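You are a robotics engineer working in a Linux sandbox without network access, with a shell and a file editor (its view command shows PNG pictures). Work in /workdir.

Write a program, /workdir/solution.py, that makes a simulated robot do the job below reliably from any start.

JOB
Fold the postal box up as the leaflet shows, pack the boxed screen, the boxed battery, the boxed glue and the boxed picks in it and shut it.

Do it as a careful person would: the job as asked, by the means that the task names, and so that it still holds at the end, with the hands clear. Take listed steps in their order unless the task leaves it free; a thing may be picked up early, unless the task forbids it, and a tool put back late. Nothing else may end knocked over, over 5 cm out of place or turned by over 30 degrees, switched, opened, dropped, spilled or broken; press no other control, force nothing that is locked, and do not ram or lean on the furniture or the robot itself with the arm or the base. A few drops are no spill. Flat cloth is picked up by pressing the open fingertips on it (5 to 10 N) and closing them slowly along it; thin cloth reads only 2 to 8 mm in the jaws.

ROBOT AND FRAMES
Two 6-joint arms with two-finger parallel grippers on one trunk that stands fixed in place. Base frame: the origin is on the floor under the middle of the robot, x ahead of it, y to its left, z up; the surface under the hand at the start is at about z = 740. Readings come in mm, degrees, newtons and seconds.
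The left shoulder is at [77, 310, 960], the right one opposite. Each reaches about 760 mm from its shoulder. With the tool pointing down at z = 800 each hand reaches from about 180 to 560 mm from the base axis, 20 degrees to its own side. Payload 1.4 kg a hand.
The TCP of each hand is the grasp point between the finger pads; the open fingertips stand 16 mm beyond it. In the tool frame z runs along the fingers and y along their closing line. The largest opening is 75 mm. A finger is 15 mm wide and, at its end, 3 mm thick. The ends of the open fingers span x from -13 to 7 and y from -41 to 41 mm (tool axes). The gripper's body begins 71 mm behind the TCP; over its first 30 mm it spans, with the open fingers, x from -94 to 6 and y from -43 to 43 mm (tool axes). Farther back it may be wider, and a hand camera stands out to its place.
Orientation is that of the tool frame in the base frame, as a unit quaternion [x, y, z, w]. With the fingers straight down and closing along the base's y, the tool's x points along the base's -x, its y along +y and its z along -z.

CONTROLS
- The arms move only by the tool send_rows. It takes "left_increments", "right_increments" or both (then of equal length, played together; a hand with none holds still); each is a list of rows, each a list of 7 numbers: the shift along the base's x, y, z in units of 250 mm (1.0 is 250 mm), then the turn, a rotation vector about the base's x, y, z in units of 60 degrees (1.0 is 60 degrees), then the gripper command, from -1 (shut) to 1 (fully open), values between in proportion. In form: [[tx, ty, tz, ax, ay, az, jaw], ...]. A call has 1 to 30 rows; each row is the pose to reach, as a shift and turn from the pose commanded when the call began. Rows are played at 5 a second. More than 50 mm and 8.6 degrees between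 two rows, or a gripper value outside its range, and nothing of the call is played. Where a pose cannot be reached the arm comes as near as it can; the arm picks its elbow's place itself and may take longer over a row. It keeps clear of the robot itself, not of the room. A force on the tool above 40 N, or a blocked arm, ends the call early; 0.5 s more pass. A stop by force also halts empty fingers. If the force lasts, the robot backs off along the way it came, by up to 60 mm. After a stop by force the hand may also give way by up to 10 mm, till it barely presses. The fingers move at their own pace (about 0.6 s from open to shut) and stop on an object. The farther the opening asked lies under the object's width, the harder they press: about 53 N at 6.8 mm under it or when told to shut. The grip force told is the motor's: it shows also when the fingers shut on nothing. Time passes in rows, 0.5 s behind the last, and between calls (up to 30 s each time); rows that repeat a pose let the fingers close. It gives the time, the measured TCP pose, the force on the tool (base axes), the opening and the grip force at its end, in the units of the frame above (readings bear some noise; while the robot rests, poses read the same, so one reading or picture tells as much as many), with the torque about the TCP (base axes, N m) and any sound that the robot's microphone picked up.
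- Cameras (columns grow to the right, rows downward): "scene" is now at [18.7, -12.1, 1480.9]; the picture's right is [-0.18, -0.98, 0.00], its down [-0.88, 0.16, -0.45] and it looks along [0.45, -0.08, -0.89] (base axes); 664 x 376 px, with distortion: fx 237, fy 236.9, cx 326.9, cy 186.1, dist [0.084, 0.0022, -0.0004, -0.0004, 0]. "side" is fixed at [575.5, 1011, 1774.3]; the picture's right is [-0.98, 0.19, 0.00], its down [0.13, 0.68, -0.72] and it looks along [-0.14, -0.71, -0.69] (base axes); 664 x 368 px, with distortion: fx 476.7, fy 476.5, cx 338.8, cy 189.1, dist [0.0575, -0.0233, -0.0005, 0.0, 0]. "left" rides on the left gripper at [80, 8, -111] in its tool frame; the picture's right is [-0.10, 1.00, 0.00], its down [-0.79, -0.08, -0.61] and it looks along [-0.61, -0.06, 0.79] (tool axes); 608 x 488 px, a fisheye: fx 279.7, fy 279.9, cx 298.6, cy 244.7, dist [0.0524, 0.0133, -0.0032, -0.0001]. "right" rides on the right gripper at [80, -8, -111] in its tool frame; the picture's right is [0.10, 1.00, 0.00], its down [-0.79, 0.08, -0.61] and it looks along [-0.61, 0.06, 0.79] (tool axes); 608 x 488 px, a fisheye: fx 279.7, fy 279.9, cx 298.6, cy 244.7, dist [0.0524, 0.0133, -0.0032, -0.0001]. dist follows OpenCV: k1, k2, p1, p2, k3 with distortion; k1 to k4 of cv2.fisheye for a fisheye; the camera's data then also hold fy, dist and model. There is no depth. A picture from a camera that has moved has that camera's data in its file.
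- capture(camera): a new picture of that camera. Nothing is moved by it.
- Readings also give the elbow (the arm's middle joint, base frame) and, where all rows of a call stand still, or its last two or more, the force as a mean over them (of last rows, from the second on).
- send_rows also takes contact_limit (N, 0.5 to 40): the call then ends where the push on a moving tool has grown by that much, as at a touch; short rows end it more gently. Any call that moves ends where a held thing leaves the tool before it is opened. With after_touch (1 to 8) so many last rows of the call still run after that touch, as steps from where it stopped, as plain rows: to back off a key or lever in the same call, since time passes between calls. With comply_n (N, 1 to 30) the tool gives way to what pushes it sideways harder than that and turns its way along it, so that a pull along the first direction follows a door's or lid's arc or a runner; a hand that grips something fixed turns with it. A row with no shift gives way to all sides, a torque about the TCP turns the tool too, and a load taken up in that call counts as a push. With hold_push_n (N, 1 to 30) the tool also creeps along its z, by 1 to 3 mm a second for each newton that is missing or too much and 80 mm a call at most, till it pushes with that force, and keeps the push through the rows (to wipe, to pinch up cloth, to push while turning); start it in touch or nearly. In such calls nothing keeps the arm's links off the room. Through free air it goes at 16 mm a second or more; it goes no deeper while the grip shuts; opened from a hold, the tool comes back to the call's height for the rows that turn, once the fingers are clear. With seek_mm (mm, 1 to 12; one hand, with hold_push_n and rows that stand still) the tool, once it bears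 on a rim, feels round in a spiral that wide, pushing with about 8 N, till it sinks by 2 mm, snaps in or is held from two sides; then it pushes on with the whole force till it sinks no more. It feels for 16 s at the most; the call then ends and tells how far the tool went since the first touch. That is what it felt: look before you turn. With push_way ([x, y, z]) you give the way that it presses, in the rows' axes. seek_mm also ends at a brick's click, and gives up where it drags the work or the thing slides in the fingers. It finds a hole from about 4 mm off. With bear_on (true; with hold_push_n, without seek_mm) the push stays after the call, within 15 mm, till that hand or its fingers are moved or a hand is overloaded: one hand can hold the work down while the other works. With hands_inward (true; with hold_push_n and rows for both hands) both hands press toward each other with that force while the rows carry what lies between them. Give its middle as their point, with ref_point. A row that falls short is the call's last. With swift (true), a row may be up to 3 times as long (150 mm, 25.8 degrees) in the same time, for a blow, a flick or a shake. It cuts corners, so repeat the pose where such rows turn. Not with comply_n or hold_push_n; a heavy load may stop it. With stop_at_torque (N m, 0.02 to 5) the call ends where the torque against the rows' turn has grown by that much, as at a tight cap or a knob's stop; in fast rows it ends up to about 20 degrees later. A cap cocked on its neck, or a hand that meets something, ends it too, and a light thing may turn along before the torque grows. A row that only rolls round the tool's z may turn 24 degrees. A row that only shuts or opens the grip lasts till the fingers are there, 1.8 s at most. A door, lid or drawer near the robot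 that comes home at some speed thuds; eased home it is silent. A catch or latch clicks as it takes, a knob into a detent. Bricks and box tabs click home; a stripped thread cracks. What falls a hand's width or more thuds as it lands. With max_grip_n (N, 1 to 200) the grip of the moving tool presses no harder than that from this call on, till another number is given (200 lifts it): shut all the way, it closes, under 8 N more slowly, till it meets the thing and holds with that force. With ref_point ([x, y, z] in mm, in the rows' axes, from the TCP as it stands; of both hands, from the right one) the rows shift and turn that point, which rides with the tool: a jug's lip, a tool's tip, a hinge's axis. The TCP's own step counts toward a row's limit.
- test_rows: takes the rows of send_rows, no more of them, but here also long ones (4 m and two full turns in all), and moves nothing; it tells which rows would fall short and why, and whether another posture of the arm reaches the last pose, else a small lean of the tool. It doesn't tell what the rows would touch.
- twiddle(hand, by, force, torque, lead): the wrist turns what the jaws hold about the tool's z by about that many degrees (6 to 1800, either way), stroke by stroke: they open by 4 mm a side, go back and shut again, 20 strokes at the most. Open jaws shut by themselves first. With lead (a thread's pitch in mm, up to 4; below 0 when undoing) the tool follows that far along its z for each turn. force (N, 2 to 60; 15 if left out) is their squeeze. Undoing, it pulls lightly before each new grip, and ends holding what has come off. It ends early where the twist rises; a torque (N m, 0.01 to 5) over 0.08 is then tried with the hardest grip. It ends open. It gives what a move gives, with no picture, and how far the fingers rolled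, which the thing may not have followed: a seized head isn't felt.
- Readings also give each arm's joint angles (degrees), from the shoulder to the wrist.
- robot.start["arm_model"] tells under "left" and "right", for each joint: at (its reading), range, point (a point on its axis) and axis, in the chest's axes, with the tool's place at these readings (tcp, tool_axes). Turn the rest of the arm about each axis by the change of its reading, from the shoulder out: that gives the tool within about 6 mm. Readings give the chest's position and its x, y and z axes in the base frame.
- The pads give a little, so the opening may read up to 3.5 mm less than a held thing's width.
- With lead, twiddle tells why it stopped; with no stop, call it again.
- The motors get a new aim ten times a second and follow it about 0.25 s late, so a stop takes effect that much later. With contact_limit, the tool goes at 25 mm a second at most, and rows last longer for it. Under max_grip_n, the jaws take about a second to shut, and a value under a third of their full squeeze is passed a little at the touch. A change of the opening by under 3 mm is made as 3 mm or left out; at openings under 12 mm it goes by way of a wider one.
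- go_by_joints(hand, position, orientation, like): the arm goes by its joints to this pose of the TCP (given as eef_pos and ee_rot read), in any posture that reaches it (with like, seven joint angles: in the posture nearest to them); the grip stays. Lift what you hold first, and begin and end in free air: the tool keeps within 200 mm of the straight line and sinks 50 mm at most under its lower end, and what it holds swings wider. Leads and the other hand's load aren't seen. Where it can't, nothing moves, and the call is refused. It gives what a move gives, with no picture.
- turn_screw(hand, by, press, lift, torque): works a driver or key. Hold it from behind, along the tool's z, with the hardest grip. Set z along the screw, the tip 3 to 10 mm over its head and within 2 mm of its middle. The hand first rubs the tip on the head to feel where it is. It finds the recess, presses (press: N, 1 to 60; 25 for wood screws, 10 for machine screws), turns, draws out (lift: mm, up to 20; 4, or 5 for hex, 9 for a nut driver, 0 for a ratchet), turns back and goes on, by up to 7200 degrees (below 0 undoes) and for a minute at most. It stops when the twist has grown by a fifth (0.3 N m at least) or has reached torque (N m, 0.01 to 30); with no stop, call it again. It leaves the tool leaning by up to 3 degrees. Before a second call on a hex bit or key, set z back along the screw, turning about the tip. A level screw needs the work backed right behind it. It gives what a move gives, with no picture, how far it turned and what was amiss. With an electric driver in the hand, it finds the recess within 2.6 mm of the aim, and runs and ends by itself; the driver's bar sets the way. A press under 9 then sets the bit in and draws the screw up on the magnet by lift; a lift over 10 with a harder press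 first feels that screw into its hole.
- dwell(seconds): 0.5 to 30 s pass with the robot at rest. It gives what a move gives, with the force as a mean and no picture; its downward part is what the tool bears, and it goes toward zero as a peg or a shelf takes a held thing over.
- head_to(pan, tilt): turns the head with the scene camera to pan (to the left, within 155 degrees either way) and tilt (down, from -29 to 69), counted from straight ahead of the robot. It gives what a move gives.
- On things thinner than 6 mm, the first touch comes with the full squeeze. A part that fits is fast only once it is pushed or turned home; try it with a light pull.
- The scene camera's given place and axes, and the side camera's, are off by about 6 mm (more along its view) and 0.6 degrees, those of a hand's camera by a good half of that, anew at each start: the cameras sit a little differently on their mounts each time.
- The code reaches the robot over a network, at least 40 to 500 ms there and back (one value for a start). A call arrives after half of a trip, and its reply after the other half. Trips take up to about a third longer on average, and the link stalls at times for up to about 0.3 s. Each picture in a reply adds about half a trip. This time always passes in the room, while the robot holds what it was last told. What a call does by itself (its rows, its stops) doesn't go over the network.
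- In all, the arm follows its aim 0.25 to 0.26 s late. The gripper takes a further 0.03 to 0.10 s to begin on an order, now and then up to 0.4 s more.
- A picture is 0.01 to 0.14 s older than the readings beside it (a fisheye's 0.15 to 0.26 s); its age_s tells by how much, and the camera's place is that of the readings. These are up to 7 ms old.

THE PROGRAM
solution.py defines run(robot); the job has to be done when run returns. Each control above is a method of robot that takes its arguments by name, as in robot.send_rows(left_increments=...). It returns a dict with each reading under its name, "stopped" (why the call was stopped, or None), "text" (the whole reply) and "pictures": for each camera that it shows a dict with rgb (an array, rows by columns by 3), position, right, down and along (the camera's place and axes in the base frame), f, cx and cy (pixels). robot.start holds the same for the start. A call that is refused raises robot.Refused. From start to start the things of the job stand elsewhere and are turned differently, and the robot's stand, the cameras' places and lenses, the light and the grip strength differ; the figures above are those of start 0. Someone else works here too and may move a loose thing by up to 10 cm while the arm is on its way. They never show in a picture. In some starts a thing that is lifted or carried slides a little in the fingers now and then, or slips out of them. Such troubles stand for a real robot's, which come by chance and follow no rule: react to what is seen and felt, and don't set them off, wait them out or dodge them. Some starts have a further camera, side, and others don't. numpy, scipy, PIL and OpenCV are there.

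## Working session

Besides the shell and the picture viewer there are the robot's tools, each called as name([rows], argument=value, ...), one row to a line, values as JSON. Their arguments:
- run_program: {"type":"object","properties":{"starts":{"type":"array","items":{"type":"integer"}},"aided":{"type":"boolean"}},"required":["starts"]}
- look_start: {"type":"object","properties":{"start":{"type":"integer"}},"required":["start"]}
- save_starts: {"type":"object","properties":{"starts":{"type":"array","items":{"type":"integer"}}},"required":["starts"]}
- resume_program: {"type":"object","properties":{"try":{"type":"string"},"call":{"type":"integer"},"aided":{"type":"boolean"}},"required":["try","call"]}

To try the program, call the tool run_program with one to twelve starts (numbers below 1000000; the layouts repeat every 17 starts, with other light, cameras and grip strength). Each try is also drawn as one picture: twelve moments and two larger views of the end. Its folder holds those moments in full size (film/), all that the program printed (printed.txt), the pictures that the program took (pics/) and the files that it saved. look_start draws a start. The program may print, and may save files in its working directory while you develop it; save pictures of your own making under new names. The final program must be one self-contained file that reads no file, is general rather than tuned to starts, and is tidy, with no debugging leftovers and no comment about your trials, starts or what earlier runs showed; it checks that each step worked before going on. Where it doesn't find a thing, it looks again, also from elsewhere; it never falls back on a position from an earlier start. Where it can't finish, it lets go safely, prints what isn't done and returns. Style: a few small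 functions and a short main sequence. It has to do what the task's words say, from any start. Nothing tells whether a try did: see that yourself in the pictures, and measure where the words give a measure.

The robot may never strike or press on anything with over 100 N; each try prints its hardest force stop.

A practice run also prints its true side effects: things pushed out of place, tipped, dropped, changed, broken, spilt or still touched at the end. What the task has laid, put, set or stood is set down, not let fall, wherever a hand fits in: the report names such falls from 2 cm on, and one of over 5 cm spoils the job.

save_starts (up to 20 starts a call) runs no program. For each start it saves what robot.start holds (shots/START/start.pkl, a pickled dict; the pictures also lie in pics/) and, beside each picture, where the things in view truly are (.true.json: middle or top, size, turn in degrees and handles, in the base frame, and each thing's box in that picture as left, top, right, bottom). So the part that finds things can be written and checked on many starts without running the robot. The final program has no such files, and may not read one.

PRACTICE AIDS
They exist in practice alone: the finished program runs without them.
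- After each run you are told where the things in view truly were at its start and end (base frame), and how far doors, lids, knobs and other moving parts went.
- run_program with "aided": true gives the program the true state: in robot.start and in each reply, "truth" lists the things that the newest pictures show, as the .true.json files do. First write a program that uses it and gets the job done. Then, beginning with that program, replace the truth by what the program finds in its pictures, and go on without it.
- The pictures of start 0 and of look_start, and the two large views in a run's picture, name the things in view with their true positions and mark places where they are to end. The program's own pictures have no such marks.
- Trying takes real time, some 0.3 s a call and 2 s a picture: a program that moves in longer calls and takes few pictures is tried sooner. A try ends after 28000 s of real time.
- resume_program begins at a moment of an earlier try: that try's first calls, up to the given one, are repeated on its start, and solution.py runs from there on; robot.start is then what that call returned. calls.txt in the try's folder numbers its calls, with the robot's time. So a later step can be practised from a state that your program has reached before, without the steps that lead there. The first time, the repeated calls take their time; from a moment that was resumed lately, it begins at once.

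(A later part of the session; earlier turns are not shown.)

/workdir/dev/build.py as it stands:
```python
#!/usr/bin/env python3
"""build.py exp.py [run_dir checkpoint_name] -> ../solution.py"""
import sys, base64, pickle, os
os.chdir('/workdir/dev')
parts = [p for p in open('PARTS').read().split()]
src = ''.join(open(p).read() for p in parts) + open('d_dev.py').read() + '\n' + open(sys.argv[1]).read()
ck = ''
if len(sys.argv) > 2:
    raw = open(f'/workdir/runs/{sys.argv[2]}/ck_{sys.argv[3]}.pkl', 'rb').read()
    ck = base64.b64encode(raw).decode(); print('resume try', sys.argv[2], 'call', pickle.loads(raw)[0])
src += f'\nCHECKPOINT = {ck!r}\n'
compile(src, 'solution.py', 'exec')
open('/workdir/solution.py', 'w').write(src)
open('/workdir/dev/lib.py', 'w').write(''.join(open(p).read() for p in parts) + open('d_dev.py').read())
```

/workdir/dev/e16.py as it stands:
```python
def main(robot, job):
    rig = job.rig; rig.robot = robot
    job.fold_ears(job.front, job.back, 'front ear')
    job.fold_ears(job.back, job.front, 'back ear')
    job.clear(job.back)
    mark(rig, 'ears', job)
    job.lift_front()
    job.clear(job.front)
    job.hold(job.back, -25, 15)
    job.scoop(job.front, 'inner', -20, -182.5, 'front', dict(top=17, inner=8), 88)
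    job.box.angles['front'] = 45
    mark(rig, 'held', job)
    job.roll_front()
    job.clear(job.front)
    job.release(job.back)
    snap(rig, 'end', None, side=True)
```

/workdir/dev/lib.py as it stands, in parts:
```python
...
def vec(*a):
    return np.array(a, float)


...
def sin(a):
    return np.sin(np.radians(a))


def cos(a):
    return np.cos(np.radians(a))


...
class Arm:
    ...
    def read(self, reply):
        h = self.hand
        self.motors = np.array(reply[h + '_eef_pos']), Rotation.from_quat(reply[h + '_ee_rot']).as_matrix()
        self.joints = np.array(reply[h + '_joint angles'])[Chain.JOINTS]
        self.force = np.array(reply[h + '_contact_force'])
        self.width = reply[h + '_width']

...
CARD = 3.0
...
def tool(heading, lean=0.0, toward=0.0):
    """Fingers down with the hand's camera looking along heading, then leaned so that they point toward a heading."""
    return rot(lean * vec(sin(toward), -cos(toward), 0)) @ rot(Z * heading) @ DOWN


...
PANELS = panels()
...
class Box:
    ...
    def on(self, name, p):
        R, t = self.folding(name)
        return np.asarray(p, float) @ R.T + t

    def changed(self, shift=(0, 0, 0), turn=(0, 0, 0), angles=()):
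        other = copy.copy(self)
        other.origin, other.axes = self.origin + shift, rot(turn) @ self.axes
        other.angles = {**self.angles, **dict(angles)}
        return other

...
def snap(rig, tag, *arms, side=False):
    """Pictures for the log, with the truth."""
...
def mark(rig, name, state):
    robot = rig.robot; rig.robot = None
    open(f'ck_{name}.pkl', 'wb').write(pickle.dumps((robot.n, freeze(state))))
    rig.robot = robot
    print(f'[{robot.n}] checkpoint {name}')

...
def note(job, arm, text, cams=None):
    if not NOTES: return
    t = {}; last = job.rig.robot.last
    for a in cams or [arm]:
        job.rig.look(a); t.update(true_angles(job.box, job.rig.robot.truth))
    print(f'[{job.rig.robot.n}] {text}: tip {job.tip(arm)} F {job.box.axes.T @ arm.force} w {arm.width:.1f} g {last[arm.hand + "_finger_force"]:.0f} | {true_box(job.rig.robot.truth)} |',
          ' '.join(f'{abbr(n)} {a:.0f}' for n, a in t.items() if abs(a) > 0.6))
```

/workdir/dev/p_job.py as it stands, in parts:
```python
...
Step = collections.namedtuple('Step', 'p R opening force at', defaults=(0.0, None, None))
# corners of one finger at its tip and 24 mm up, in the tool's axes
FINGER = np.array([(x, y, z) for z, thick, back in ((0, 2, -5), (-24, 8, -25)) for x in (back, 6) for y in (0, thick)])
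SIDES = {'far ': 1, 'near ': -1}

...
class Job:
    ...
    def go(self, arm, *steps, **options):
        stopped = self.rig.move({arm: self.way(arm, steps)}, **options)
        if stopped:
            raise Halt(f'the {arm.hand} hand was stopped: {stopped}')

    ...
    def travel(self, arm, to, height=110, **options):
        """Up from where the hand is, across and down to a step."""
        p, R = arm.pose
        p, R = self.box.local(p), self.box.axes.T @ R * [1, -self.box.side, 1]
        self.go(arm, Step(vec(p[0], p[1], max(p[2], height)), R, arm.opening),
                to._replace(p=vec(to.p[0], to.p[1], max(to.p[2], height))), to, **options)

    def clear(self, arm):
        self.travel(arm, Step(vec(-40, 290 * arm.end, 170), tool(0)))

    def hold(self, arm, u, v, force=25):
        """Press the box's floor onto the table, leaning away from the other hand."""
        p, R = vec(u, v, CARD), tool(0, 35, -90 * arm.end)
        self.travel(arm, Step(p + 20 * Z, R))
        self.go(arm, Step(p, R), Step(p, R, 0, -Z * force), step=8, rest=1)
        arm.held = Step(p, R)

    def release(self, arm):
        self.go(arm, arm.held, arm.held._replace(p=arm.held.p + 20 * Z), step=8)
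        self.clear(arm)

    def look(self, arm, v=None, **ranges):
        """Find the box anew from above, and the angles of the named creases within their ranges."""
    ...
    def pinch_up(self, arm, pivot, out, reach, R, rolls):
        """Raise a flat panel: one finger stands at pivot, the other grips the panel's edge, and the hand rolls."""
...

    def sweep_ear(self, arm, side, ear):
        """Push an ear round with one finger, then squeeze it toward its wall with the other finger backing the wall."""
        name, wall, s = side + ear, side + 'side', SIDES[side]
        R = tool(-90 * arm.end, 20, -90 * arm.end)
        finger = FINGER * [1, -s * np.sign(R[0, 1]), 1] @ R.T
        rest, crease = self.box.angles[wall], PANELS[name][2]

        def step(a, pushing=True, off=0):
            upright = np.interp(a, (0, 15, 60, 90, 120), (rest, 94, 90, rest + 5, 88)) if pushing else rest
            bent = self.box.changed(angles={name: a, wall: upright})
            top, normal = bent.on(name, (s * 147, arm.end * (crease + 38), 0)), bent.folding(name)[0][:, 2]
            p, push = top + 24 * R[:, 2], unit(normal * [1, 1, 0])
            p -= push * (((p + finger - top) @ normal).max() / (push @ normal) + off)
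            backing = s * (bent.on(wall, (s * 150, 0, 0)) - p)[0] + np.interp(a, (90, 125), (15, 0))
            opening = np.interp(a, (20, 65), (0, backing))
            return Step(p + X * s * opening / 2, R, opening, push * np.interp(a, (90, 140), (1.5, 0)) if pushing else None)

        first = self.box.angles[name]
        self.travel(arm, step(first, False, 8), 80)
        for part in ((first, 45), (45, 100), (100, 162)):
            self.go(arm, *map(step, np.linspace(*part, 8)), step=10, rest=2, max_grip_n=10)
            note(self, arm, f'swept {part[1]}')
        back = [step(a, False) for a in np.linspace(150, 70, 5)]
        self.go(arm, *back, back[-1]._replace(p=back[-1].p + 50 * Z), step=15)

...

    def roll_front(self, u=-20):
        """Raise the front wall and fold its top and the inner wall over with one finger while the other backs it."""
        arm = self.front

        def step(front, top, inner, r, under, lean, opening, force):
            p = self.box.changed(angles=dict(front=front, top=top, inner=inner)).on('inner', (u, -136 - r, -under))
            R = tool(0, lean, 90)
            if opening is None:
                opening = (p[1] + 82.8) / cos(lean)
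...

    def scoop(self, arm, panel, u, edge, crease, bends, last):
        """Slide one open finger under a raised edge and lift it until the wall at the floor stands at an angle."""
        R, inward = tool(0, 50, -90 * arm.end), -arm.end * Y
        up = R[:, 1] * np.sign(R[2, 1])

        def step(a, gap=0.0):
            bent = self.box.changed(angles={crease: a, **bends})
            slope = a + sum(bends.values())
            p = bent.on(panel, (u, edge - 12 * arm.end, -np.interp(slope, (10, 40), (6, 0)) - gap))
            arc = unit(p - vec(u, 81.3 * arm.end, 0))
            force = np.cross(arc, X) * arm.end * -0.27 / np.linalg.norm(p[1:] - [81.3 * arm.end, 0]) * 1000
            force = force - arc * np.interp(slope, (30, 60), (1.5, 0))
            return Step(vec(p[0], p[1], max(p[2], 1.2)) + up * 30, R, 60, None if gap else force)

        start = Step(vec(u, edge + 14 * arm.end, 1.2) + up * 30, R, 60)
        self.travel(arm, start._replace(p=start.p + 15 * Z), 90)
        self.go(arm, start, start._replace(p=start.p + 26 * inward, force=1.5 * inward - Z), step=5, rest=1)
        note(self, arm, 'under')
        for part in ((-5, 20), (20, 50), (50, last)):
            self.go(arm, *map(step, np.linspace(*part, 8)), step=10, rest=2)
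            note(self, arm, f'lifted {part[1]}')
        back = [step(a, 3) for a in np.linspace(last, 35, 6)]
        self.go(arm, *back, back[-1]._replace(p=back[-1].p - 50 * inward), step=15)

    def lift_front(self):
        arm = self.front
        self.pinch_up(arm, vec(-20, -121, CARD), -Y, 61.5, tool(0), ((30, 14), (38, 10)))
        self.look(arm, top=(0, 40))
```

resume_program(try="024_start3", call=96, aided=true)

```text
start 3: the program ran to its end; ended at 499 s after 96 calls; force stops 0; side effects: none; picture: runs/026_start3/film.png
truly, at the start (base frame, mm): postal box middle [392.0, 3.0, 741.0], turned -178.0 degrees; boxed screen middle [368.0, 476.0, 749.0], turned -108.0 degrees; postal box inside top [392.0, 1.0, 743.0], turned -178.0 degrees; boxed battery middle [463.0, 255.0, 749.0], turned -101.0 degrees; boxed glue middle [468.0, -470.0, 750.0], turned 94.0 degrees; boxed picks middle [319.0, -384.0, 748.0], turned 47.0 degrees; postal box right back ear middle [270.0, -106.0, 741.0], turned to 0.0 degrees (shut 90.0, open 0.0); postal box right lid wing middle [283.0, -210.0, 741.0], turned to 0.0 degrees (shut 90.0, open 0.0); postal box back wall middle [395.0, -103.0, 741.0], turned to -0.0 degrees (shut 90.0, open 0.0); postal box lid middle [399.0, -203.0, 741.0], turned to 0.0 degrees (shut 90.0, open 0.0); postal box right side middle [266.0, -1.0, 741.0], turned to 0.0 degrees (shut 90.0, open 0.0); postal box lid flap middle [402.0, -299.0, 741.0], turned to 0.0 degrees (shut 90.0, open 0.0); postal box left lid wing middle [514.0, -202.0, 741.0], turned to 0.0 degrees (shut 90.0, open 0.0); postal box left back ear middle [521.0, -98.0, 741.0], turned to 0.0 degrees (shut 90.0, open 0.0); postal box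 right front ear middle [262.0, 106.0, 741.0], turned to -0.0 degrees (shut 90.0, open 0.0); postal box left side middle [517.0, 7.0, 741.0], turned to 0.0 degrees (shut 90.0, open 0.0)
truly, at the end (base frame, mm): postal box middle [387.0, 7.0, 742.0], turned -178.0 degrees; boxed screen middle [368.0, 476.0, 749.0], turned -108.0 degrees; postal box inside top [387.0, 5.0, 743.0], turned -178.0 degrees; boxed battery middle [463.0, 255.0, 749.0], turned -101.0 degrees; boxed glue middle [468.0, -470.0, 750.0], turned 94.0 degrees; boxed picks middle [319.0, -384.0, 748.0], turned 47.0 degrees; postal box lid flap middle [398.0, -295.0, 742.0], turned to 0.0 degrees (shut 90.0, open 0.0); postal box lid middle [395.0, -199.0, 742.0], turned to -0.0 degrees (shut 90.0, open 0.0); postal box right lid wing middle [279.0, -206.0, 742.0], turned to 0.0 degrees (shut 90.0, open 0.0); postal box inner wall middle [382.0, 165.0, 752.0], turned to 2.2 degrees (shut 90.0, open 0.0); postal box wall top middle [383.0, 140.0, 743.0], turned to 17.2 degrees (shut 90.0, open 0.0); postal box right front ear middle [275.0, 110.0, 764.0], turned to 0.6 degrees (shut 90.0, open 0.0); postal box right back ear middle [282.0, -102.0, 764.0], turned to 0.4 degrees (shut 90.0, open 0.0); postal box left lid wing middle [510.0, -198.0, 742.0], turned to 0.0 degrees (shut 90.0, open 0.0); postal box front wall middle [384.0, 113.0, 742.0], turned to 0.6 degrees (shut 90.0, open 0.0); postal box back wall middle [391.0, -99.0, 742.0], turned to 0.0 degrees (shut 90.0, open 0.0)
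truly, parts that move: postal box right back ear turns from 90 (shut) to 0 (open) degrees: 0 at the start, 0 to 10.2 on the way, 0.4 at the end; postal box right lid wing turns from 90 (shut) to 0 (open) degrees: 0 at the start, 0 to 0 on the way, 0 at the end; postal box back wall turns from 90 (shut) to 0 (open) degrees: -0 at the start, -2.8 to 0.7 on the way, 0 at the end; postal box lid turns from 90 (shut) to 0 (open) degrees: 0 at the start, -0.1 to 0 on the way, -0 at the end; postal box right side turns from 90 (shut) to 0 (open) degrees: 0 at the start, 0 to 110.5 on the way, 71.4 at the end; postal box lid flap turns from 90 (shut) to 0 (open) degrees: 0 at the start, 0 to 0 on the way, 0 at the end; postal box left lid wing turns from 90 (shut) to 0 (open) degrees: 0 at the start, 0 to 0 on the way, 0 at the end; postal box left back ear turns from 90 (shut) to 0 (open) degrees: 0 at the start, -6.5 to 10.3 on the way, 0.4 at the end
```

```bash
cd /workdir/dev; ./lg
```

```text
026_start3
[102] swept 45: tip [ 102.9 -111.1   23.3] F [ 4.3  1.2 -1.8] w 14.6 g 0 | 387,7,742 -177 t0 | FFE 11 FBE -1 FS 101 NS 72
[104] swept 100: tip [116.7 -96.3  33.4] F [ 5.2 -5.9  3.8] w 53.8 g 0 | 387,6,742 -177 t1 | FFE 11 FS 108 FBE -6 NS 72 front -2 inner 1
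[106] swept 162: tip [107.8 -40.   28.1] F [ 2.4 -0.5  2.4] w 22.7 g 0 | 386,6,741 -177 t0 | FS 106 FFE 1 FBE -2 NS 72 inner 1
[110] swept 45: tip [-101.4 -109.3   25.7] F [-2.5 -1.1  1.1] w 14.7 g 0 | 386,6,742 -177 t0 | NFE 12 NS 101 front -1 inner 1 FBE 1 FS 75
[112] swept 100: tip [-117.5 -104.6   29.2] F [-5.3 -5.8  4.3] w 53.8 g 0 | 386,6,742 -177 t1 | NFE 12 back 1 NS 109 FBE 1 FS 75 front -3 top 1 inner 1
[114] swept 162: tip [-109.9  -51.6   23.4] F [-2.9 -1.5  0.8] w 22.4 g 0 | 386,6,742 -177 t0 | NFE 10 NS 105 FBE 1 FS 75 front -1 inner 1
[119] look [383.5  12.7 739.7] 3.1 q0.93 | 389,7,742 -178 t0 | inner 0/1 NS 71/72 NFE 1/1 FS 76/75
[125] swept 45: tip [103.4 110.6  23.3] F [ 3.7 -0.1 -0.7] w 14.6 g 0 | 388,4,742 -178 t0 | FBE 10 inner 1 FS 102 NFE 1 NS 72
[127] swept 100: tip [116.6  93.   32.3] F [5.5 3.7 1.3] w 53.8 g 0 | 388,4,742 -178 t1 | FBE 10 front 1 inner 1 FS 112 NFE 1 NS 72 back -3
[129] swept 162: tip [105.9  39.6  27.2] F [0.1 1.3 0.5] w 21.4 g 0 | 387,4,741 -178 t0 | FS 111 inner 1 NFE 1 NS 71
[133] swept 45: tip [-104.1  108.5   25.1] F [-4.9  0.5 -0.6] w 14.4 g 0 | 386,3,742 -179 t0 | NBE 10 inner 1 NS 103 FS 75
[135] swept 100: tip [-121.2  101.6   29.5] F [-6.6  3.7  3.9] w 53.8 g 0 | 386,3,742 -179 t1 | NBE 10 front 1 inner 1 NS 110 back -2 FS 75
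[137] swept 162: tip [-110.5   50.4   23.5] F [-3.3  2.   0.3] w 22.4 g 0 | 387,3,742 -179 t0 | front 1 NS 106 NBE 7 inner 1 FS 75
   [141] TIGHT hands 236 platform 85 joints 3
[142] look [384.    5.  740.9] 2.7 q0.94 | 388,1,742 -178 t0 | front 0/1 inner 0/1 NS 70/72 NFE 1/1 FS 77/75 FFE -1
   [143] TIGHT hands 248 platform 201 joints 4
[143] checkpoint ears
[148] roll 30 w 58.4: tip [ -21.1 -151.1   12. ] F [ 0.4 -2.4 22.5] w 50.9 g 6 | 388,4,742 -178 t0 | inner 14 top 23 NS 72 FS 75
[153] roll 38 w 56.6: tip [ -21.3 -152.9   14.1] F [ 1.2 -4.7 22.1] w 47.8 g 5 | 387,7,742 -178 t0 | inner 16 top 34 NS 72 FS 75
[157] look [381.8  11.4 739.8] 2.9 q0.94 | 387,7,742 -178 t0 | top 10/10 inner 0/2 NS 71/71 NFE 1/1 NBE 1 FS 76/75 FBE 2
[163] under: tip [ -21.1 -153.9   23.5] F [ 0.4 -3.5  2.4] w 60.0 g 0 | 387,7,741 -178 t0 | inner 2 top 10 NS 71 FS 75
[165] lifted 20: tip [ -20.9 -137.9   66.9] F [-0.1 -1.9 -3.9] w 60.3 g 2 | 387,7,741 -178 t0 | inner 15 top 40 NS 71 front 2 FS 75
[167] lifted 50: tip [ -23.2 -101.1  105.1] F [-0.2  0.4 -1.3] w 60.0 g 0 | 387,7,741 -178 t0 | NS 71 inner 2 top 17 FS 75
[169] lifted 88: tip [-22.  -45.6 115.3] F [-1.5 -0.8  0.7] w 60.0 g 0 | 387,7,741 -178 t0 | NS 71 FS 75 top 17 inner 2
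[170] checkpoint held
[173] raised: tip [-22.1 -64.3  91.3] F [-0.6 -0.1  0.3] w 0.2 g 0 | 387,7,741 -178 t0 | NS 71 top 17 inner 2 FS 75
[175] over: tip [-22.9 -68.9  54.7] F [-0.5 -0.1  0.5] w 55.5 g 0 | 387,7,741 -178 t0 | NS 71 top 17 inner 2 FS 75
[177] down 100: tip [-19.5 -53.1  36.5] F [0.1 0.  0.4] w 43.5 g 0 | 387,7,741 -178 t0 | NS 71 top 17 inner 2 FS 75
[179] down 140: tip [-14.2 -45.5  24.5] F [-0.6 -1.   0.4] w 30.6 g 0 | 387,7,741 -178 t0 | NS 71 top 17 inner 2 FS 75
[181] down 175: tip [-16.  -56.1  17.1] F [ 0.3  0.6 -0.6] w 12.5 g 0 | 387,7,741 -178 t0 | top 17 NS 71 inner 2 FS 75
[183] squeezed: tip [-15.3 -55.4  17.7] F [ 0.2 -0.4  0.1] w 0.0 g 2 | 387,7,741 -178 t0 | top 17 NS 71 inner 2 FS 75
[185] pushed: tip [-16.5 -65.5   4.2] F [ 0.6 -0.2 -0.6] w 0.0 g 1 | 387,7,741 -178 t0 | top 17 NS 71 inner 2 FS 75
[187] opened: tip [-21.4 -77.2  15.3] F [-0.1  0.7 -0.4] w 40.0 g 0 | 387,7,741 -178 t0 | top 17 NS 71 inner 2 FS 75
[192] end: box [387.0, 7.0, 742.0] -178 t0 I=2 T=17
```

```bash
cd /workdir/dev; python3 - <<'E'
s=open('p_job.py').read()
a=s.index("    def sweep_ear"); b=s.index("    def roll_front")
s=s[:a]+'''    def turn_ear(self, arm, side, ear):
        """Take an ear by its faces from above and turn it inward, well past its place."""
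        name, wall, s = side + ear, side + 'side', SIDES[side]

        def step(a, opening, turned=None, upright=87):
            p = self.box.changed(angles={name: a, wall: upright}).on(name, (s * 125, arm.end * (PANELS[name][2] + 46), 1.5))
            return Step(p, tool(arm.end * s * ((a if turned is None else turned) - 90)), opening)

        first = self.box.angles[name]
        start = first if s > 0 else max(first, 25)
        self.travel(arm, step(first, 44, start, self.box.angles[wall]), 80)
        self.go(arm, step(start, 0), step=8, rest=3, max_grip_n=15)
        note(self, arm, 'gripped')
        for part in ((start, 90), (90, 160)):
            self.go(arm, *[step(a, 0) for a in np.linspace(*part, 8)], step=10, rest=2)
            note(self, arm, f'turned {part[1]}')
        back = step(88, 24, upright=80)
        self.go(arm, *[step(a, 0) for a in np.linspace(160, 95, 6)], back, back, back._replace(p=back.p + 50 * Z))

    def fold_ears(self, arm, other, which):
        self.clear(arm)
        self.hold(other, -15, 60 * other.end)
        for side in SIDES:
            self.turn_ear(arm, side, which)
            self.box.angles[side + which] = 85
        self.clear(arm)
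        self.release(other)
        self.look(arm, **{side + which: (0, 120) for side in SIDES})

'''+s[b:]
a=s.index("# corners of one finger"); b=s.index("SIDES = {")
s=s[:a]+s[b:]
s=s.replace("        self.travel(arm, Step(vec(-40, 290","        self.travel(arm, Step(vec(0, 270")
open('p_job.py','w').write(s)
E
python3 build.py e16.py 024_start3 sides
```

```text
resume try 024_start3 call 96
```

resume_program(try="024_start3", call=96, aided=true)

```text
start 3: the program ran to its end; ended at 507 s after 98 calls; force stops 0; side effects: none; picture: runs/027_start3/film.png
truly, at the start (base frame, mm): postal box middle [392.0, 3.0, 741.0], turned -178.0 degrees; boxed screen middle [368.0, 476.0, 749.0], turned -108.0 degrees; postal box inside top [392.0, 1.0, 743.0], turned -178.0 degrees; boxed battery middle [463.0, 255.0, 749.0], turned -101.0 degrees; boxed glue middle [468.0, -470.0, 750.0], turned 94.0 degrees; boxed picks middle [319.0, -384.0, 748.0], turned 47.0 degrees; postal box right back ear middle [270.0, -106.0, 741.0], turned to 0.0 degrees (shut 90.0, open 0.0); postal box right lid wing middle [283.0, -210.0, 741.0], turned to 0.0 degrees (shut 90.0, open 0.0); postal box back wall middle [395.0, -103.0, 741.0], turned to -0.0 degrees (shut 90.0, open 0.0); postal box lid middle [399.0, -203.0, 741.0], turned to 0.0 degrees (shut 90.0, open 0.0); postal box right side middle [266.0, -1.0, 741.0], turned to 0.0 degrees (shut 90.0, open 0.0); postal box lid flap middle [402.0, -299.0, 741.0], turned to 0.0 degrees (shut 90.0, open 0.0); postal box left lid wing middle [514.0, -202.0, 741.0], turned to 0.0 degrees (shut 90.0, open 0.0); postal box left back ear middle [521.0, -98.0, 741.0], turned to 0.0 degrees (shut 90.0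, open 0.0); postal box right front ear middle [262.0, 106.0, 741.0], turned to -0.0 degrees (shut 90.0, open 0.0); postal box left side middle [517.0, 7.0, 741.0], turned to 0.0 degrees (shut 90.0, open 0.0)
truly, at the end (base frame, mm): postal box middle [387.0, 8.0, 742.0], turned -177.0 degrees; boxed screen middle [368.0, 476.0, 749.0], turned -108.0 degrees; postal box inside top [387.0, 7.0, 743.0], turned -177.0 degrees; boxed battery middle [463.0, 255.0, 749.0], turned -101.0 degrees; boxed glue middle [468.0, -470.0, 750.0], turned 94.0 degrees; boxed picks middle [319.0, -384.0, 748.0], turned 47.0 degrees; postal box lid flap middle [405.0, -294.0, 742.0], turned to 0.0 degrees (shut 90.0, open 0.0); postal box inner wall middle [380.0, 136.0, 805.0], turned to 1.3 degrees (shut 90.0, open 0.0); postal box lid middle [399.0, -198.0, 741.0], turned to -0.0 degrees (shut 90.0, open 0.0); postal box wall top middle [381.0, 122.0, 782.0], turned to 5.4 degrees (shut 90.0, open 0.0); postal box right lid wing middle [284.0, -207.0, 742.0], turned to 0.0 degrees (shut 90.0, open 0.0); postal box left lid wing middle [515.0, -194.0, 742.0], turned to 0.0 degrees (shut 90.0, open 0.0); postal box front wall middle [382.0, 105.0, 760.0], turned to 51.1 degrees (shut 90.0, open 0.0); postal box back wall middle [393.0, -97.0, 742.0], turned to 0.0 degrees (shut 90.0, open 0.0); postal box right front ear middle [301.0, 83.0, 774.0], turned to 87.2 degrees (shut 90.0, open 0.0); postal box left back ear middle [474.0, -68.0, 772.0], turned to 83.9 degrees (shut 90.0, open 0.0)
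truly, parts that move: postal box right back ear turns from 90 (shut) to 0 (open) degrees: 0 at the start, 0 to 159.5 on the way, 87.5 at the end; postal box right lid wing turns from 90 (shut) to 0 (open) degrees: 0 at the start, 0 to 0 on the way, 0 at the end; postal box back wall turns from 90 (shut) to 0 (open) degrees: -0 at the start, -0.9 to 0.1 on the way, 0 at the end; postal box lid turns from 90 (shut) to 0 (open) degrees: 0 at the start, -0.3 to 0 on the way, -0 at the end; postal box right side turns from 90 (shut) to 0 (open) degrees: 0 at the start, 0 to 88.8 on the way, 71.4 at the end; postal box lid flap turns from 90 (shut) to 0 (open) degrees: 0 at the start, 0 to 0 on the way, 0 at the end; postal box left lid wing turns from 90 (shut) to 0 (open) degrees: 0 at the start, 0 to 0 on the way, 0 at the end; postal box left back ear turns from 90 (shut) to 0 (open) degrees: 0 at the start, -1.2 to 151.1 on the way, 83.9 at the end
```

```bash
cd /workdir/dev; ./lg
```

```text
027_start3
[102] gripped: tip [ 102.6 -124.7   24.5] F [ 2.4  1.3 -0.1] w 23.0 g 0 | 387,7,741 -177 t0 | FFE 6 NS 72 FS 78 FBE -1
[104] turned 90: tip [ 55.9 -78.8  26.9] F [-1.6 -0.5 -0.3] w 2.4 g 29 | 387,7,741 -177 t0 | FFE 89 FS 90 NS 72 FBE -1
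[106] turned 160: tip [ 86.4 -34.9  26.8] F [-1.   0.7 -1.5] w 2.4 g 30 | 387,7,741 -177 t0 | FFE 158 FS 90 NS 72 FBE -1
[110] gripped: tip [ -87.8 -121.9   26.9] F [-1.4 -1.  -0.6] w 23.7 g 0 | 387,7,741 -177 t0 | NFE 20 NS 74 FBE -1 FS 75
[112] turned 90: tip [-55.2 -78.9  26.9] F [-1.6 -0.9  0.8] w 2.6 g 15 | 387,7,741 -177 t0 | NFE 89 NS 86 FBE -1 FFE 87
[114] turned 160: tip [-84.7 -33.9  24.6] F [ 1.5  2.2 -0.5] w 2.7 g 15 | 387,7,741 -177 t0 | NFE 159 NS 88 FBE -1 FS 75
[120] look [381.5  11.6 739.9] 3.7 q0.91 | 387,7,741 -177 t0 | NS 71/72 NFE 87/87 FS 76/75 FFE 88/87
[126] gripped: tip [102.8 124.4  23.6] F [ 2.3 -0.5 -0.7] w 26.1 g 0 | 387,5,741 -177 t0 | FBE 5 NFE 87 FFE 87 NS 72 FS 79
[128] turned 90: tip [59.7 79.9 25.8] F [ 2.6  0.9 -1.6] w 2.4 g 28 | 387,4,742 -177 t0 | FBE 89 front 1 NFE 87 FFE 87 FS 90 NS 72
[130] turned 160: tip [83.  41.4 24.9] F [-1.5  3.2 -0.6] w 3.5 g 18 | 386,4,742 -177 t0 | FBE 151 front 1 FS 89 NFE 87 FFE 87 NS 72
[134] gripped: tip [-86.  121.4  26.7] F [-2.3  1.6  0. ] w 15.2 g 0 | 386,4,742 -177 t0 | NBE 23 front 1 NFE 87 FFE 87 NS 83
[136] turned 90: tip [-56.8  80.5  26.3] F [-2.2  1.9  1.2] w 2.6 g 18 | 386,4,742 -177 t1 | NBE 90 front 1 NFE 87 back -1 NS 89 FFE 87 FBE 84
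[138] turned 160: tip [-86.   38.6  24.1] F [ 2.1 -1.1 -1.7] w 2.6 g 18 | 386,4,742 -177 t0 | NBE 160 front 1 NS 88 NFE 87 FFE 87 FS 75 FBE 84
   [143] TIGHT hands 224 platform 225 joints 4
[144] look [381.1   7.1 740.8] 3.7 q0.93 | 386,3,742 -177 t0 | front 0/1 NS 71/72 NFE 88/87 NBE 88/88 FS 77/75 FFE 88/87 FBE 83/84
   [145] TIGHT hands 227 platform 224 joints 4
[145] checkpoint ears
[150] roll 30 w 56.8: tip [ -21.5 -151.7   11.3] F [-5.7 -3.9 22.5] w 48.5 g 0 | 386,5,742 -177 t0 | top 3 inner -1 NFE 87 FFE 89 NS 72 FS 82
[155] roll 38 w 52.2: tip [ -24.6 -151.2   12.7] F [-0.7 -1.9 23.7] w 45.8 g 0 | 387,8,742 -177 t0 | top 3 inner -1 NFE 87 FFE 78 NS 72 FS 75
[159] look [381.2  12.4 739.8] 4.2 q0.87 | 387,8,742 -177 t0 | top 3/3 NS 71/72 NFE 87/87 NBE 88 FS 76/75 FFE 83/78 FBE 84
[165] under: tip [ -21.  -153.5   23.4] F [-0.6 -3.1  4.1] w 60.0 g 0 | 387,8,741 -177 t0 | top 5 front 2 NBE 88 NS 72 NFE 87 FBE 84 FFE 78 FS 75
[167] lifted 20: tip [ -20.5 -136.1   71.3] F [ 0.3  0.6 -3.1] w 60.2 g 1 | 387,8,741 -177 t0 | inner 6 top 12 NBE 88 NS 72 front 25 NFE 87 FBE 84 FFE 78 FS 75
[169] lifted 50: tip [ -21.4 -104.3  102.5] F [-1.2 -0.8 -2.4] w 60.2 g 1 | 387,8,741 -177 t0 | inner 6 top 12 NBE 88 NS 72 front 54 NFE 87 FBE 84 FFE 78 FS 75
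[171] lifted 88: tip [-22.8 -47.8 113.8] F [-0.4 -2.2  1.3] w 60.2 g 0 | 387,8,741 -177 t0 | inner 6 top 12 NBE 88 NS 72 front 91 NFE 94 FBE 84 FS 75 FFE 93
[172] checkpoint held
[175] raised: tip [-22.5 -67.2  91.1] F [-0.2 -2.2  0.4] w 0.0 g 0 | 387,8,741 -177 t0 | inner 5 top 11 NBE 88 front 92 NS 72 NFE 97 FBE 84 FFE 98 FS 75
[177] over: tip [-22.1 -71.2  53.9] F [-0.7 -2.6  0.8] w 54.7 g 0 | 387,8,741 -177 t0 | top 5 inner 1 front 75 NFE 87 NBE 88 NS 72 FFE 87 FBE 84 FS 75
[179] down 100: tip [-23.1 -63.6  33.2] F [-0.5 -3.5  1. ] w 44.8 g 1 | 387,8,741 -177 t0 | top 5 front 80 inner 1 NFE 87 NBE 88 NS 72 FFE 87 FBE 84 FS 75
[181] down 140: tip [-22.4 -64.   25.4] F [-1.7 -5.9  0.9] w 31.5 g 2 | 387,8,741 -177 t0 | top 5 front 90 inner 1 NFE 91 NBE 88 NS 72 FFE 91 FBE 84 FS 75
[183] down 175: tip [-21.3 -73.7  22.9] F [-4.2 -4.6 11.7] w 13.4 g 3 | 387,8,741 -177 t0 | top 1 front 91 inner -3 NFE 91 NBE 88 NS 72 FFE 92 FBE 84 FS 75
[185] squeezed: tip [-21.6 -77.8  22.9] F [-4.6 -5.  13.1] w 2.2 g 32 | 387,8,741 -177 t0 | front 92 inner -4 NFE 94 NBE 88 NS 71 FFE 95 FBE 84 FS 75
[187] pushed: tip [-24.2 -80.5  18. ] F [-1.5 -3.5 30. ] w 2.2 g 33 | 387,8,741 -177 t0 | front 91 inner -4 NFE 92 NBE 88 NS 71 FFE 92 FBE 84 FS 75
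[189] opened: tip [-20.8 -76.1  19.2] F [-2.8  0.4  6.2] w 40.3 g 0 | 387,8,741 -177 t0 | front 89 top 16 inner 10 NFE 92 NBE 88 NS 71 FFE 90 FBE 84 FS 75
[194] end: box [387.0, 8.0, 742.0] -177 t0 EBl=84 EFr=87 F=51 I=1 T=5
```

```bash
cd /workdir/dev; python3 - <<'E'
s=open('p_job.py').read()
a=s.index("    def roll_front"); b=s.index("    def scoop")
s=s[:a]+'''    def roll_front(self, u=-15):
        """Raise the front wall and fold its top and the inner wall over with one finger while the other backs it."""
        arm = self.front

        def step(front, over, under, force):
            top = min(over * 0.7, 90)
            p = self.box.changed(angles=dict(front=front, top=top, inner=over - top)).on('inner', (u, -166, -under))
            lean = np.interp(over, (60, 100, 140), (45, 22, 0))
            R, opening = tool(0, lean, 90), 50 if over < 55 else (p[1] + 82.8) / cos(lean)
            return Step(p - R[:, 1] * opening / 2, R, opening, force)

        first = self.box.angles['front']
        start = step(first, 5, 14, None)
        self.travel(arm, start._replace(p=start.p - 40 * Y), 70)
        raising = [step(a, 16, np.interp(a, (45, 70), (6, 2)), 3 * vec(0, sin(a + 16), cos(a + 16))) for a in np.linspace(first, 90, 8)]
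        self.go(arm, start, *raising, step=10, rest=2)
        note(self, arm, 'raised')
        for total in ((25, 35, 45, 55), (60, 70, 80, 90, 100), (110, 120, 130, 140), (150, 160, 170, 175)):
            down = [step(90, a, np.interp(a, (40, 90), (2, 0)), vec(0, 5.5, -7 * sin(a))) for a in total]
            self.go(arm, *down, step=6, rest=2, max_grip_n=30)
            note(self, arm, f'down {total[-1]}')
        self.go(arm, down[-1]._replace(opening=0), step=6, rest=4)
        note(self, arm, 'squeezed')
        self.go(arm, down[-1]._replace(opening=0, p=down[-1].p - 3 * Z, force=vec(0, 3, -15)), step=4, rest=2)
        note(self, arm, 'pushed')
        self.go(arm, down[-1]._replace(opening=40, force=None), rest=3)
        note(self, arm, 'opened')

'''+s[b:]
s=s.replace("self.pinch_up(arm, vec(-20, -121, CARD), -Y, 61.5, tool(0), ((30, 14), (38, 10)))","self.pinch_up(arm, vec(0, -121, CARD), -Y, 61.5, tool(0, 20, 0), ((30, 14), (36, 10)))")
s=s.replace("        self.go(arm, step(start, 0), step=8, rest=3, max_grip_n=15)\n","        self.go(arm, step(start, 12), step=6)\n        self.go(arm, step(start, 0), rest=2, max_grip_n=15)\n")
s=s.replace("Step(vec(0, 270 * arm.end, 170), tool(0))","Step(vec(20, 270 * arm.end, 150), tool(0))")
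open('p_job.py','w').write(s)
E
cat > e17.py <<'E'
def main(robot, job):
    rig = job.rig; rig.robot = robot
    job.lift_front()
    job.clear(job.front)
    job.hold(job.back, -25, 15)
    job.scoop(job.front, 'inner', -20, -182.5, 'front', dict(top=14, inner=6), 88)
    job.box.angles['front'] = 49
    mark(rig, 'held', job)
    job.roll_front()
    job.clear(job.front)
    job.release(job.back)
    snap(rig, 'end', None, side=True)
E
python3 build.py e17.py 027_start3 ears
```

```text
resume try 027_start3 call 145
```

resume_program(try="027_start3", call=145, aided=true)

```text
start 3: the program ran to its end; ended at 490 s after 37 calls; force stops 1, the hardest at 42 N; side effects: kit box is still touched; kit box roll is still touched; kit box inner is still touched; kit box left back ear is still touched; picture: runs/028_start3/film.png
truly, at the start (base frame, mm): postal box middle [392.0, 3.0, 741.0], turned -178.0 degrees; boxed screen middle [368.0, 476.0, 749.0], turned -108.0 degrees; postal box inside top [392.0, 1.0, 743.0], turned -178.0 degrees; boxed battery middle [463.0, 255.0, 749.0], turned -101.0 degrees; boxed glue middle [468.0, -470.0, 750.0], turned 94.0 degrees; boxed picks middle [319.0, -384.0, 748.0], turned 47.0 degrees; postal box right back ear middle [270.0, -106.0, 741.0], turned to 0.0 degrees (shut 90.0, open 0.0); postal box right lid wing middle [283.0, -210.0, 741.0], turned to 0.0 degrees (shut 90.0, open 0.0); postal box back wall middle [395.0, -103.0, 741.0], turned to -0.0 degrees (shut 90.0, open 0.0); postal box lid middle [399.0, -203.0, 741.0], turned to 0.0 degrees (shut 90.0, open 0.0); postal box right side middle [266.0, -1.0, 741.0], turned to 0.0 degrees (shut 90.0, open 0.0); postal box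 lid flap middle [402.0, -299.0, 741.0], turned to 0.0 degrees (shut 90.0, open 0.0); postal box left lid wing middle [514.0, -202.0, 741.0], turned to 0.0 degrees (shut 90.0, open 0.0); postal box left back ear middle [521.0, -98.0, 741.0], turned to 0.0 degrees (shut 90.0, open 0.0); postal box right front ear middle [262.0, 106.0, 741.0], turned to -0.0 degrees (shut 90.0, open 0.0); postal box left side middle [517.0, 7.0, 741.0], turned to 0.0 degrees (shut 90.0, open 0.0)
truly, at the end (base frame, mm): postal box middle [385.0, 11.0, 741.0], turned -177.0 degrees; boxed screen middle [368.0, 476.0, 749.0], turned -108.0 degrees; postal box inside top [385.0, 10.0, 743.0], turned -177.0 degrees; boxed battery middle [463.0, 255.0, 749.0], turned -101.0 degrees; boxed glue middle [468.0, -470.0, 750.0], turned 94.0 degrees; boxed picks middle [319.0, -384.0, 748.0], turned 47.0 degrees; postal box inner wall middle [382.0, 53.0, 794.0], turned to 26.3 degrees (shut 90.0, open 0.0); postal box wall top middle [381.0, 79.0, 790.0], turned to 45.9 degrees (shut 90.0, open 0.0); postal box front wall middle [380.0, 88.0, 765.0], turned to 102.9 degrees (shut 90.0, open 0.0); postal box right back ear middle [306.0, -72.0, 773.0], turned to 87.5 degrees (shut 90.0, open 0.0); postal box right side middle [276.0, 5.0, 765.0], turned to 72.2 degrees (shut 90.0, open 0.0); postal box right front ear middle [288.0, 60.0, 769.0], turned to 148.1 degrees (shut 90.0, open 0.0); postal box back wall middle [391.0, -94.0, 741.0], turned to 0.0 degrees (shut 90.0, open 0.0); postal box left front ear middle [476.0, 69.0, 769.0], turned to 150.3 degrees (shut 90.0, open 0.0); postal box left back ear middle [472.0, -62.0, 772.0], turned to 89.0 degrees (shut 90.0, open 0.0); postal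 box left side middle [493.0, 18.0, 765.0], turned to 72.7 degrees (shut 90.0, open 0.0)
truly, parts that move: postal box right back ear turns from 90 (shut) to 0 (open) degrees: 0 at the start, 0 to 159.5 on the way, 87.5 at the end; postal box right lid wing turns from 90 (shut) to 0 (open) degrees: 0 at the start, 0 to 0 on the way, 0 at the end; postal box back wall turns from 90 (shut) to 0 (open) degrees: -0 at the start, -0.9 to 0.1 on the way, 0 at the end; postal box lid turns from 90 (shut) to 0 (open) degrees: 0 at the start, -0.3 to 0 on the way, -0 at the end; postal box right side turns from 90 (shut) to 0 (open) degrees: 0 at the start, 0 to 88.8 on the way, 72.2 at the end; postal box lid flap turns from 90 (shut) to 0 (open) degrees: 0 at the start, 0 to 0 on the way, 0 at the end; postal box left lid wing turns from 90 (shut) to 0 (open) degrees: 0 at the start, 0 to 0 on the way, 0 at the end; postal box left back ear turns from 90 (shut) to 0 (open) degrees: 0 at the start, -1.2 to 151.1 on the way, 89 at the end
```

```bash
cd /workdir/dev; ./lg
```

```text
028_start3
[150] roll 30 w 54.7: tip [  -1.3 -152.8   13.5] F [-0.3 -1.2 24. ] w 48.2 g 11 | 386,7,741 -177 t0 | inner 16 top 19 NFE 87 FFE 87 NS 72 FS 75
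[155] roll 36 w 52.2: tip [   2.4 -155.4   14.8] F [ 1.2 -3.1 24.4] w 47.0 g 10 | 385,12,741 -177 t0 | inner 33 top 15 NFE 87 FFE 87 NS 72 FS 75
[159] look [378.7  14.8 739.9] 3.8 q0.90 | 385,11,742 -177 t0 | top 14/4 inner 0/12 NS 71/72 NFE 87/87 NBE 89 FS 76/75 FFE 88/87 FBE 84
[165] under: tip [ -20.9 -151.8   24.6] F [-0.4 -0.4  0.9] w 60.0 g 0 | 385,11,741 -177 t0 | inner 12 top 4 NBE 88 NS 72 NFE 87 FBE 84 FFE 87 FS 75
[167] lifted 20: tip [ -21.  -137.8   69.4] F [-0.8 -0.6 -3. ] w 60.2 g 1 | 385,12,741 -177 t0 | inner 20 top 12 NBE 88 NS 72 front 18 NFE 87 FBE 84 FFE 87 FS 75
[169] lifted 50: tip [ -21.3 -106.6  101.3] F [ 0.5 -2.9 -1.4] w 60.2 g 1 | 385,12,741 -177 t0 | inner 22 top 13 NBE 88 NS 72 front 45 NFE 87 FBE 84 FFE 87 FS 75
[171] lifted 88: tip [-22.1 -50.5 115.7] F [-1.  -1.6  1.6] w 60.0 g 0 | 385,12,741 -177 t0 | inner 22 NBE 88 top 13 NS 72 front 82 NFE 87 FBE 84 FS 75 FFE 87
[172] checkpoint held
[175] raised: tip [-16.8 -89.9  71.7] F [-0.5 -1.2 -0.7] w 51.0 g 0 | 385,12,741 -177 t0 | inner 18 top 11 front 85 NBE 88 NFE 88 NS 72 FFE 88 FBE 84 FS 75
[177] down 55: tip [-17.  -65.4  61. ] F [-0.3 -2.1  3.1] w 40.6 g 0 | 385,12,741 -177 t0 | inner 26 top 17 front 95 NFE 107 NBE 88 NS 71 FFE 113 FBE 84 FS 75
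[179] down 100: tip [-17.4 -54.2  47. ] F [ 0.2 -7.8 12.2] w 41.3 g 1 | 385,12,741 -177 t0 | top 33 inner 36 front 103 NBE 88 NFE 140 NS 69 FFE 154 FBE 86 FS 72
[181] down 140: tip [-20.6 -53.4  44.7] F [ 2.2 -9.  31.7] w 28.5 g 0 | 385,11,741 -177 t0 | inner 34 top 38 front 104 NBE 88 NS 72 NFE 147 FFE 153 FBE 86 FS 72
   [182] stopped: stopped in row 4 (left hand): the force on the tool passed its limit at 42 N (the readings are from after the stop); the commanded pose is now the measured one
   [182] stops so far 1, the hardest at 42 N
   [182] stopped in row 4 (left hand) the force on the tool passed its limit at 42 N (the readings are from after the stop); the commanded pose is now the measured one
  File "solution.py", line 1041, in main
    job.roll_front()
  File "solution.py", line 845, in roll_front
    self.go(arm, *down, step=6, rest=2, max_grip_n=30)
  File "solution.py", line 704, in go
    raise Halt(f'the {arm.hand} hand was stopped: {stopped}')
<run_path>.Halt: the left hand was stopped: stopped in row 4 (left hand): the force on the tool passed its limit at 42 N (the readings are from after the stop); the commanded pose is now the measured one
```

```bash
cd /workdir/dev; python3 - <<'E'
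s=open('p_job.py').read()
s=s.replace("top = min(over * 0.7, 90)","top = min(over * 0.53, 90)")
s=s.replace("R, opening = tool(0, lean, 90), 50 if over < 55 else (p[1] + 82.8) / cos(lean)","R, opening = tool(0, lean, 90), 60 if over < 100 else (p[1] + 82.8) / cos(lean) + np.interp(over, (100, 140), (15, 0))")
s=s.replace("((25, 35, 45, 55), (60, 70, 80, 90, 100), (110, 120, 130, 140), (150, 160, 170, 175)):","((25, 35, 45, 55), (60, 70, 80), (90, 100), (110, 120), (130, 140), (150, 160), (170, 175)):")
s=s.replace("down = [step(90, a, np.interp(a, (40, 90), (2, 0)), vec(0, 5.5, -7 * sin(a))) for a in total]","""down = [step(np.interp(a, (25, 50, 80), (92, 95, 88)), a, np.interp(a, (40, 90), (2, 0)),
                         vec(0, np.interp(a, (50, 70, 115, 165), (3.5, 0, 0, 5)), -7 * sin(a))) for a in total]""")
open('p_job.py','w').write(s)
E
cat > e18.py <<'E'
def main(robot, job):
    rig = job.rig; rig.robot = robot
    job.roll_front()
    job.clear(job.front)
    job.release(job.back)
    snap(rig, 'end', None, side=True)
    mark(rig, 'front', job)
E
python3 build.py e18.py 028_start3 held
```

```text
resume try 028_start3 call 172
```

resume_program(try="028_start3", call=172, aided=true)

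```text
start 3: the program ran to its end; ended at 495 s after 14 calls; force stops 1, the hardest at 44 N; side effects: kit box is still touched; kit box roll is still touched; kit box inner is still touched; picture: runs/029_start3/film.png
truly, at the start (base frame, mm): postal box middle [392.0, 3.0, 741.0], turned -178.0 degrees; boxed screen middle [368.0, 476.0, 749.0], turned -108.0 degrees; postal box inside top [392.0, 1.0, 743.0], turned -178.0 degrees; boxed battery middle [463.0, 255.0, 749.0], turned -101.0 degrees; boxed glue middle [468.0, -470.0, 750.0], turned 94.0 degrees; boxed picks middle [319.0, -384.0, 748.0], turned 47.0 degrees; postal box right back ear middle [270.0, -106.0, 741.0], turned to 0.0 degrees (shut 90.0, open 0.0); postal box right lid wing middle [283.0, -210.0, 741.0], turned to 0.0 degrees (shut 90.0, open 0.0); postal box back wall middle [395.0, -103.0, 741.0], turned to -0.0 degrees (shut 90.0, open 0.0); postal box lid middle [399.0, -203.0, 741.0], turned to 0.0 degrees (shut 90.0, open 0.0); postal box right side middle [266.0, -1.0, 741.0], turned to 0.0 degrees (shut 90.0, open 0.0); postal box lid flap middle [402.0, -299.0, 741.0], turned to 0.0 degrees (shut 90.0, open 0.0); postal box left lid wing middle [514.0, -202.0, 741.0], turned to 0.0 degrees (shut 90.0, open 0.0); postal box left back ear middle [521.0, -98.0, 741.0], turned to 0.0 degrees (shut 90.0, open 0.0); postal box right front ear middle [262.0, 106.0, 741.0], turned to -0.0 degrees (shut 90.0, open 0.0); postal box left side middle [517.0, 7.0, 741.0], turned to 0.0 degrees (shut 90.0, open 0.0)
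truly, at the end (base frame, mm): postal box middle [383.0, 12.0, 741.0], turned -177.0 degrees; boxed screen middle [368.0, 476.0, 749.0], turned -108.0 degrees; postal box inside top [383.0, 10.0, 743.0], turned -177.0 degrees; boxed battery middle [463.0, 255.0, 749.0], turned -101.0 degrees; boxed glue middle [468.0, -470.0, 750.0], turned 94.0 degrees; boxed picks middle [319.0, -384.0, 748.0], turned 47.0 degrees; postal box inner wall middle [380.0, 62.0, 795.0], turned to 45.9 degrees (shut 90.0, open 0.0); postal box wall top middle [378.0, 87.0, 792.0], turned to 39.0 degrees (shut 90.0, open 0.0); postal box front wall middle [378.0, 92.0, 766.0], turned to 94.2 degrees (shut 90.0, open 0.0); postal box right front ear middle [298.0, 70.0, 770.0], turned to 120.4 degrees (shut 90.0, open 0.0); postal box right back ear middle [308.0, -72.0, 770.0], turned to 87.5 degrees (shut 90.0, open 0.0); postal box right side middle [277.0, 6.0, 765.0], turned to 79.7 degrees (shut 90.0, open 0.0); postal box back wall middle [389.0, -94.0, 741.0], turned to 0.0 degrees (shut 90.0, open 0.0); postal box left front ear middle [459.0, 81.0, 770.0], turned to 118.0 degrees (shut 90.0, open 0.0); postal box left back ear middle [467.0, -64.0, 770.0], turned to 84.3 degrees (shut 90.0, open 0.0); postal box left side middle [488.0, 18.0, 765.0], turned to 79.8 degrees (shut 90.0, open 0.0)
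truly, parts that move: postal box right back ear turns from 90 (shut) to 0 (open) degrees: 0 at the start, 0 to 87.5 on the way, 87.5 at the end; postal box right lid wing turns from 90 (shut) to 0 (open) degrees: 0 at the start, 0 to 0 on the way, 0 at the end; postal box back wall turns from 90 (shut) to 0 (open) degrees: -0 at the start, -0 to 0.1 on the way, 0 at the end; postal box lid turns from 90 (shut) to 0 (open) degrees: 0 at the start, -0.1 to 0 on the way, -0 at the end; postal box right side turns from 90 (shut) to 0 (open) degrees: 0 at the start, 0 to 79.8 on the way, 79.7 at the end; postal box lid flap turns from 90 (shut) to 0 (open) degrees: 0 at the start, 0 to 0 on the way, 0 at the end; postal box left lid wing turns from 90 (shut) to 0 (open) degrees: 0 at the start, 0 to 0 on the way, 0 at the end; postal box left back ear turns from 90 (shut) to 0 (open) degrees: 0 at the start, 0 to 84.3 on the way, 84.3 at the end
```

```bash
cd /workdir/dev; ./lg
```

```text
029_start3
[175] raised: tip [-17.8 -94.5  67.4] F [-0.8 -0.9  1.5] w 60.0 g 0 | 385,12,741 -177 t0 | inner 18 top 11 front 84 NBE 88 NFE 88 NS 72 FFE 88 FBE 84 FS 75
[177] down 55: tip [-18.6 -69.7  53.8] F [ 0.5 -1.2  5. ] w 60.3 g 1 | 385,12,741 -177 t0 | top 19 inner 29 front 95 NFE 105 NBE 88 NS 72 FFE 109 FBE 84 FS 75
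[179] down 80: tip [-18.8 -70.5  48.3] F [0.1 0.5 6.5] w 60.5 g 2 | 385,12,741 -177 t0 | top 24 inner 38 front 95 NFE 109 NBE 88 NS 73 FFE 112 FBE 84 FS 75
[181] down 100: tip [-19.7 -67.   47.3] F [ 1.2 -4.5 14.1] w 53.0 g 2 | 385,12,741 -177 t0 | top 27 inner 46 front 96 NFE 115 NBE 88 NS 75 FFE 119 FBE 84 FS 74
[183] down 120: tip [-22.  -62.8  47.8] F [ 3.  -8.6 27.8] w 41.3 g 0 | 385,12,741 -177 t0 | top 31 inner 48 front 96 NFE 117 NBE 88 NS 77 FFE 120 FBE 84 FS 76
[185] down 140: tip [-22.9 -61.3  45.4] F [ 3.  -3.6 32.7] w 30.7 g 15 | 385,11,741 -177 t0 | inner 52 top 33 front 95 NFE 119 NBE 88 NS 79 FFE 122 FBE 84 FS 79
   [186] stopped: stopped in row 3 (left hand): the force on the tool passed its limit at 44 N (the readings are from after the stop); the commanded pose is now the measured one
   [186] stops so far 1, the hardest at 44 N
   [186] stopped in row 3 (left hand) the force on the tool passed its limit at 44 N (the readings are from after the stop); the commanded pose is now the measured one
  File "solution.py", line 1036, in main
    job.roll_front()
  File "solution.py", line 846, in roll_front
    self.go(arm, *down, step=6, rest=2, max_grip_n=30)
  File "solution.py", line 704, in go
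    raise Halt(f'the {arm.hand} hand was stopped: {stopped}')
<run_path>.Halt: the left hand was stopped: stopped in row 3 (left hand): the force on the tool passed its limit at 44 N (the readings are from after the stop); the commanded pose is now the measured one
```

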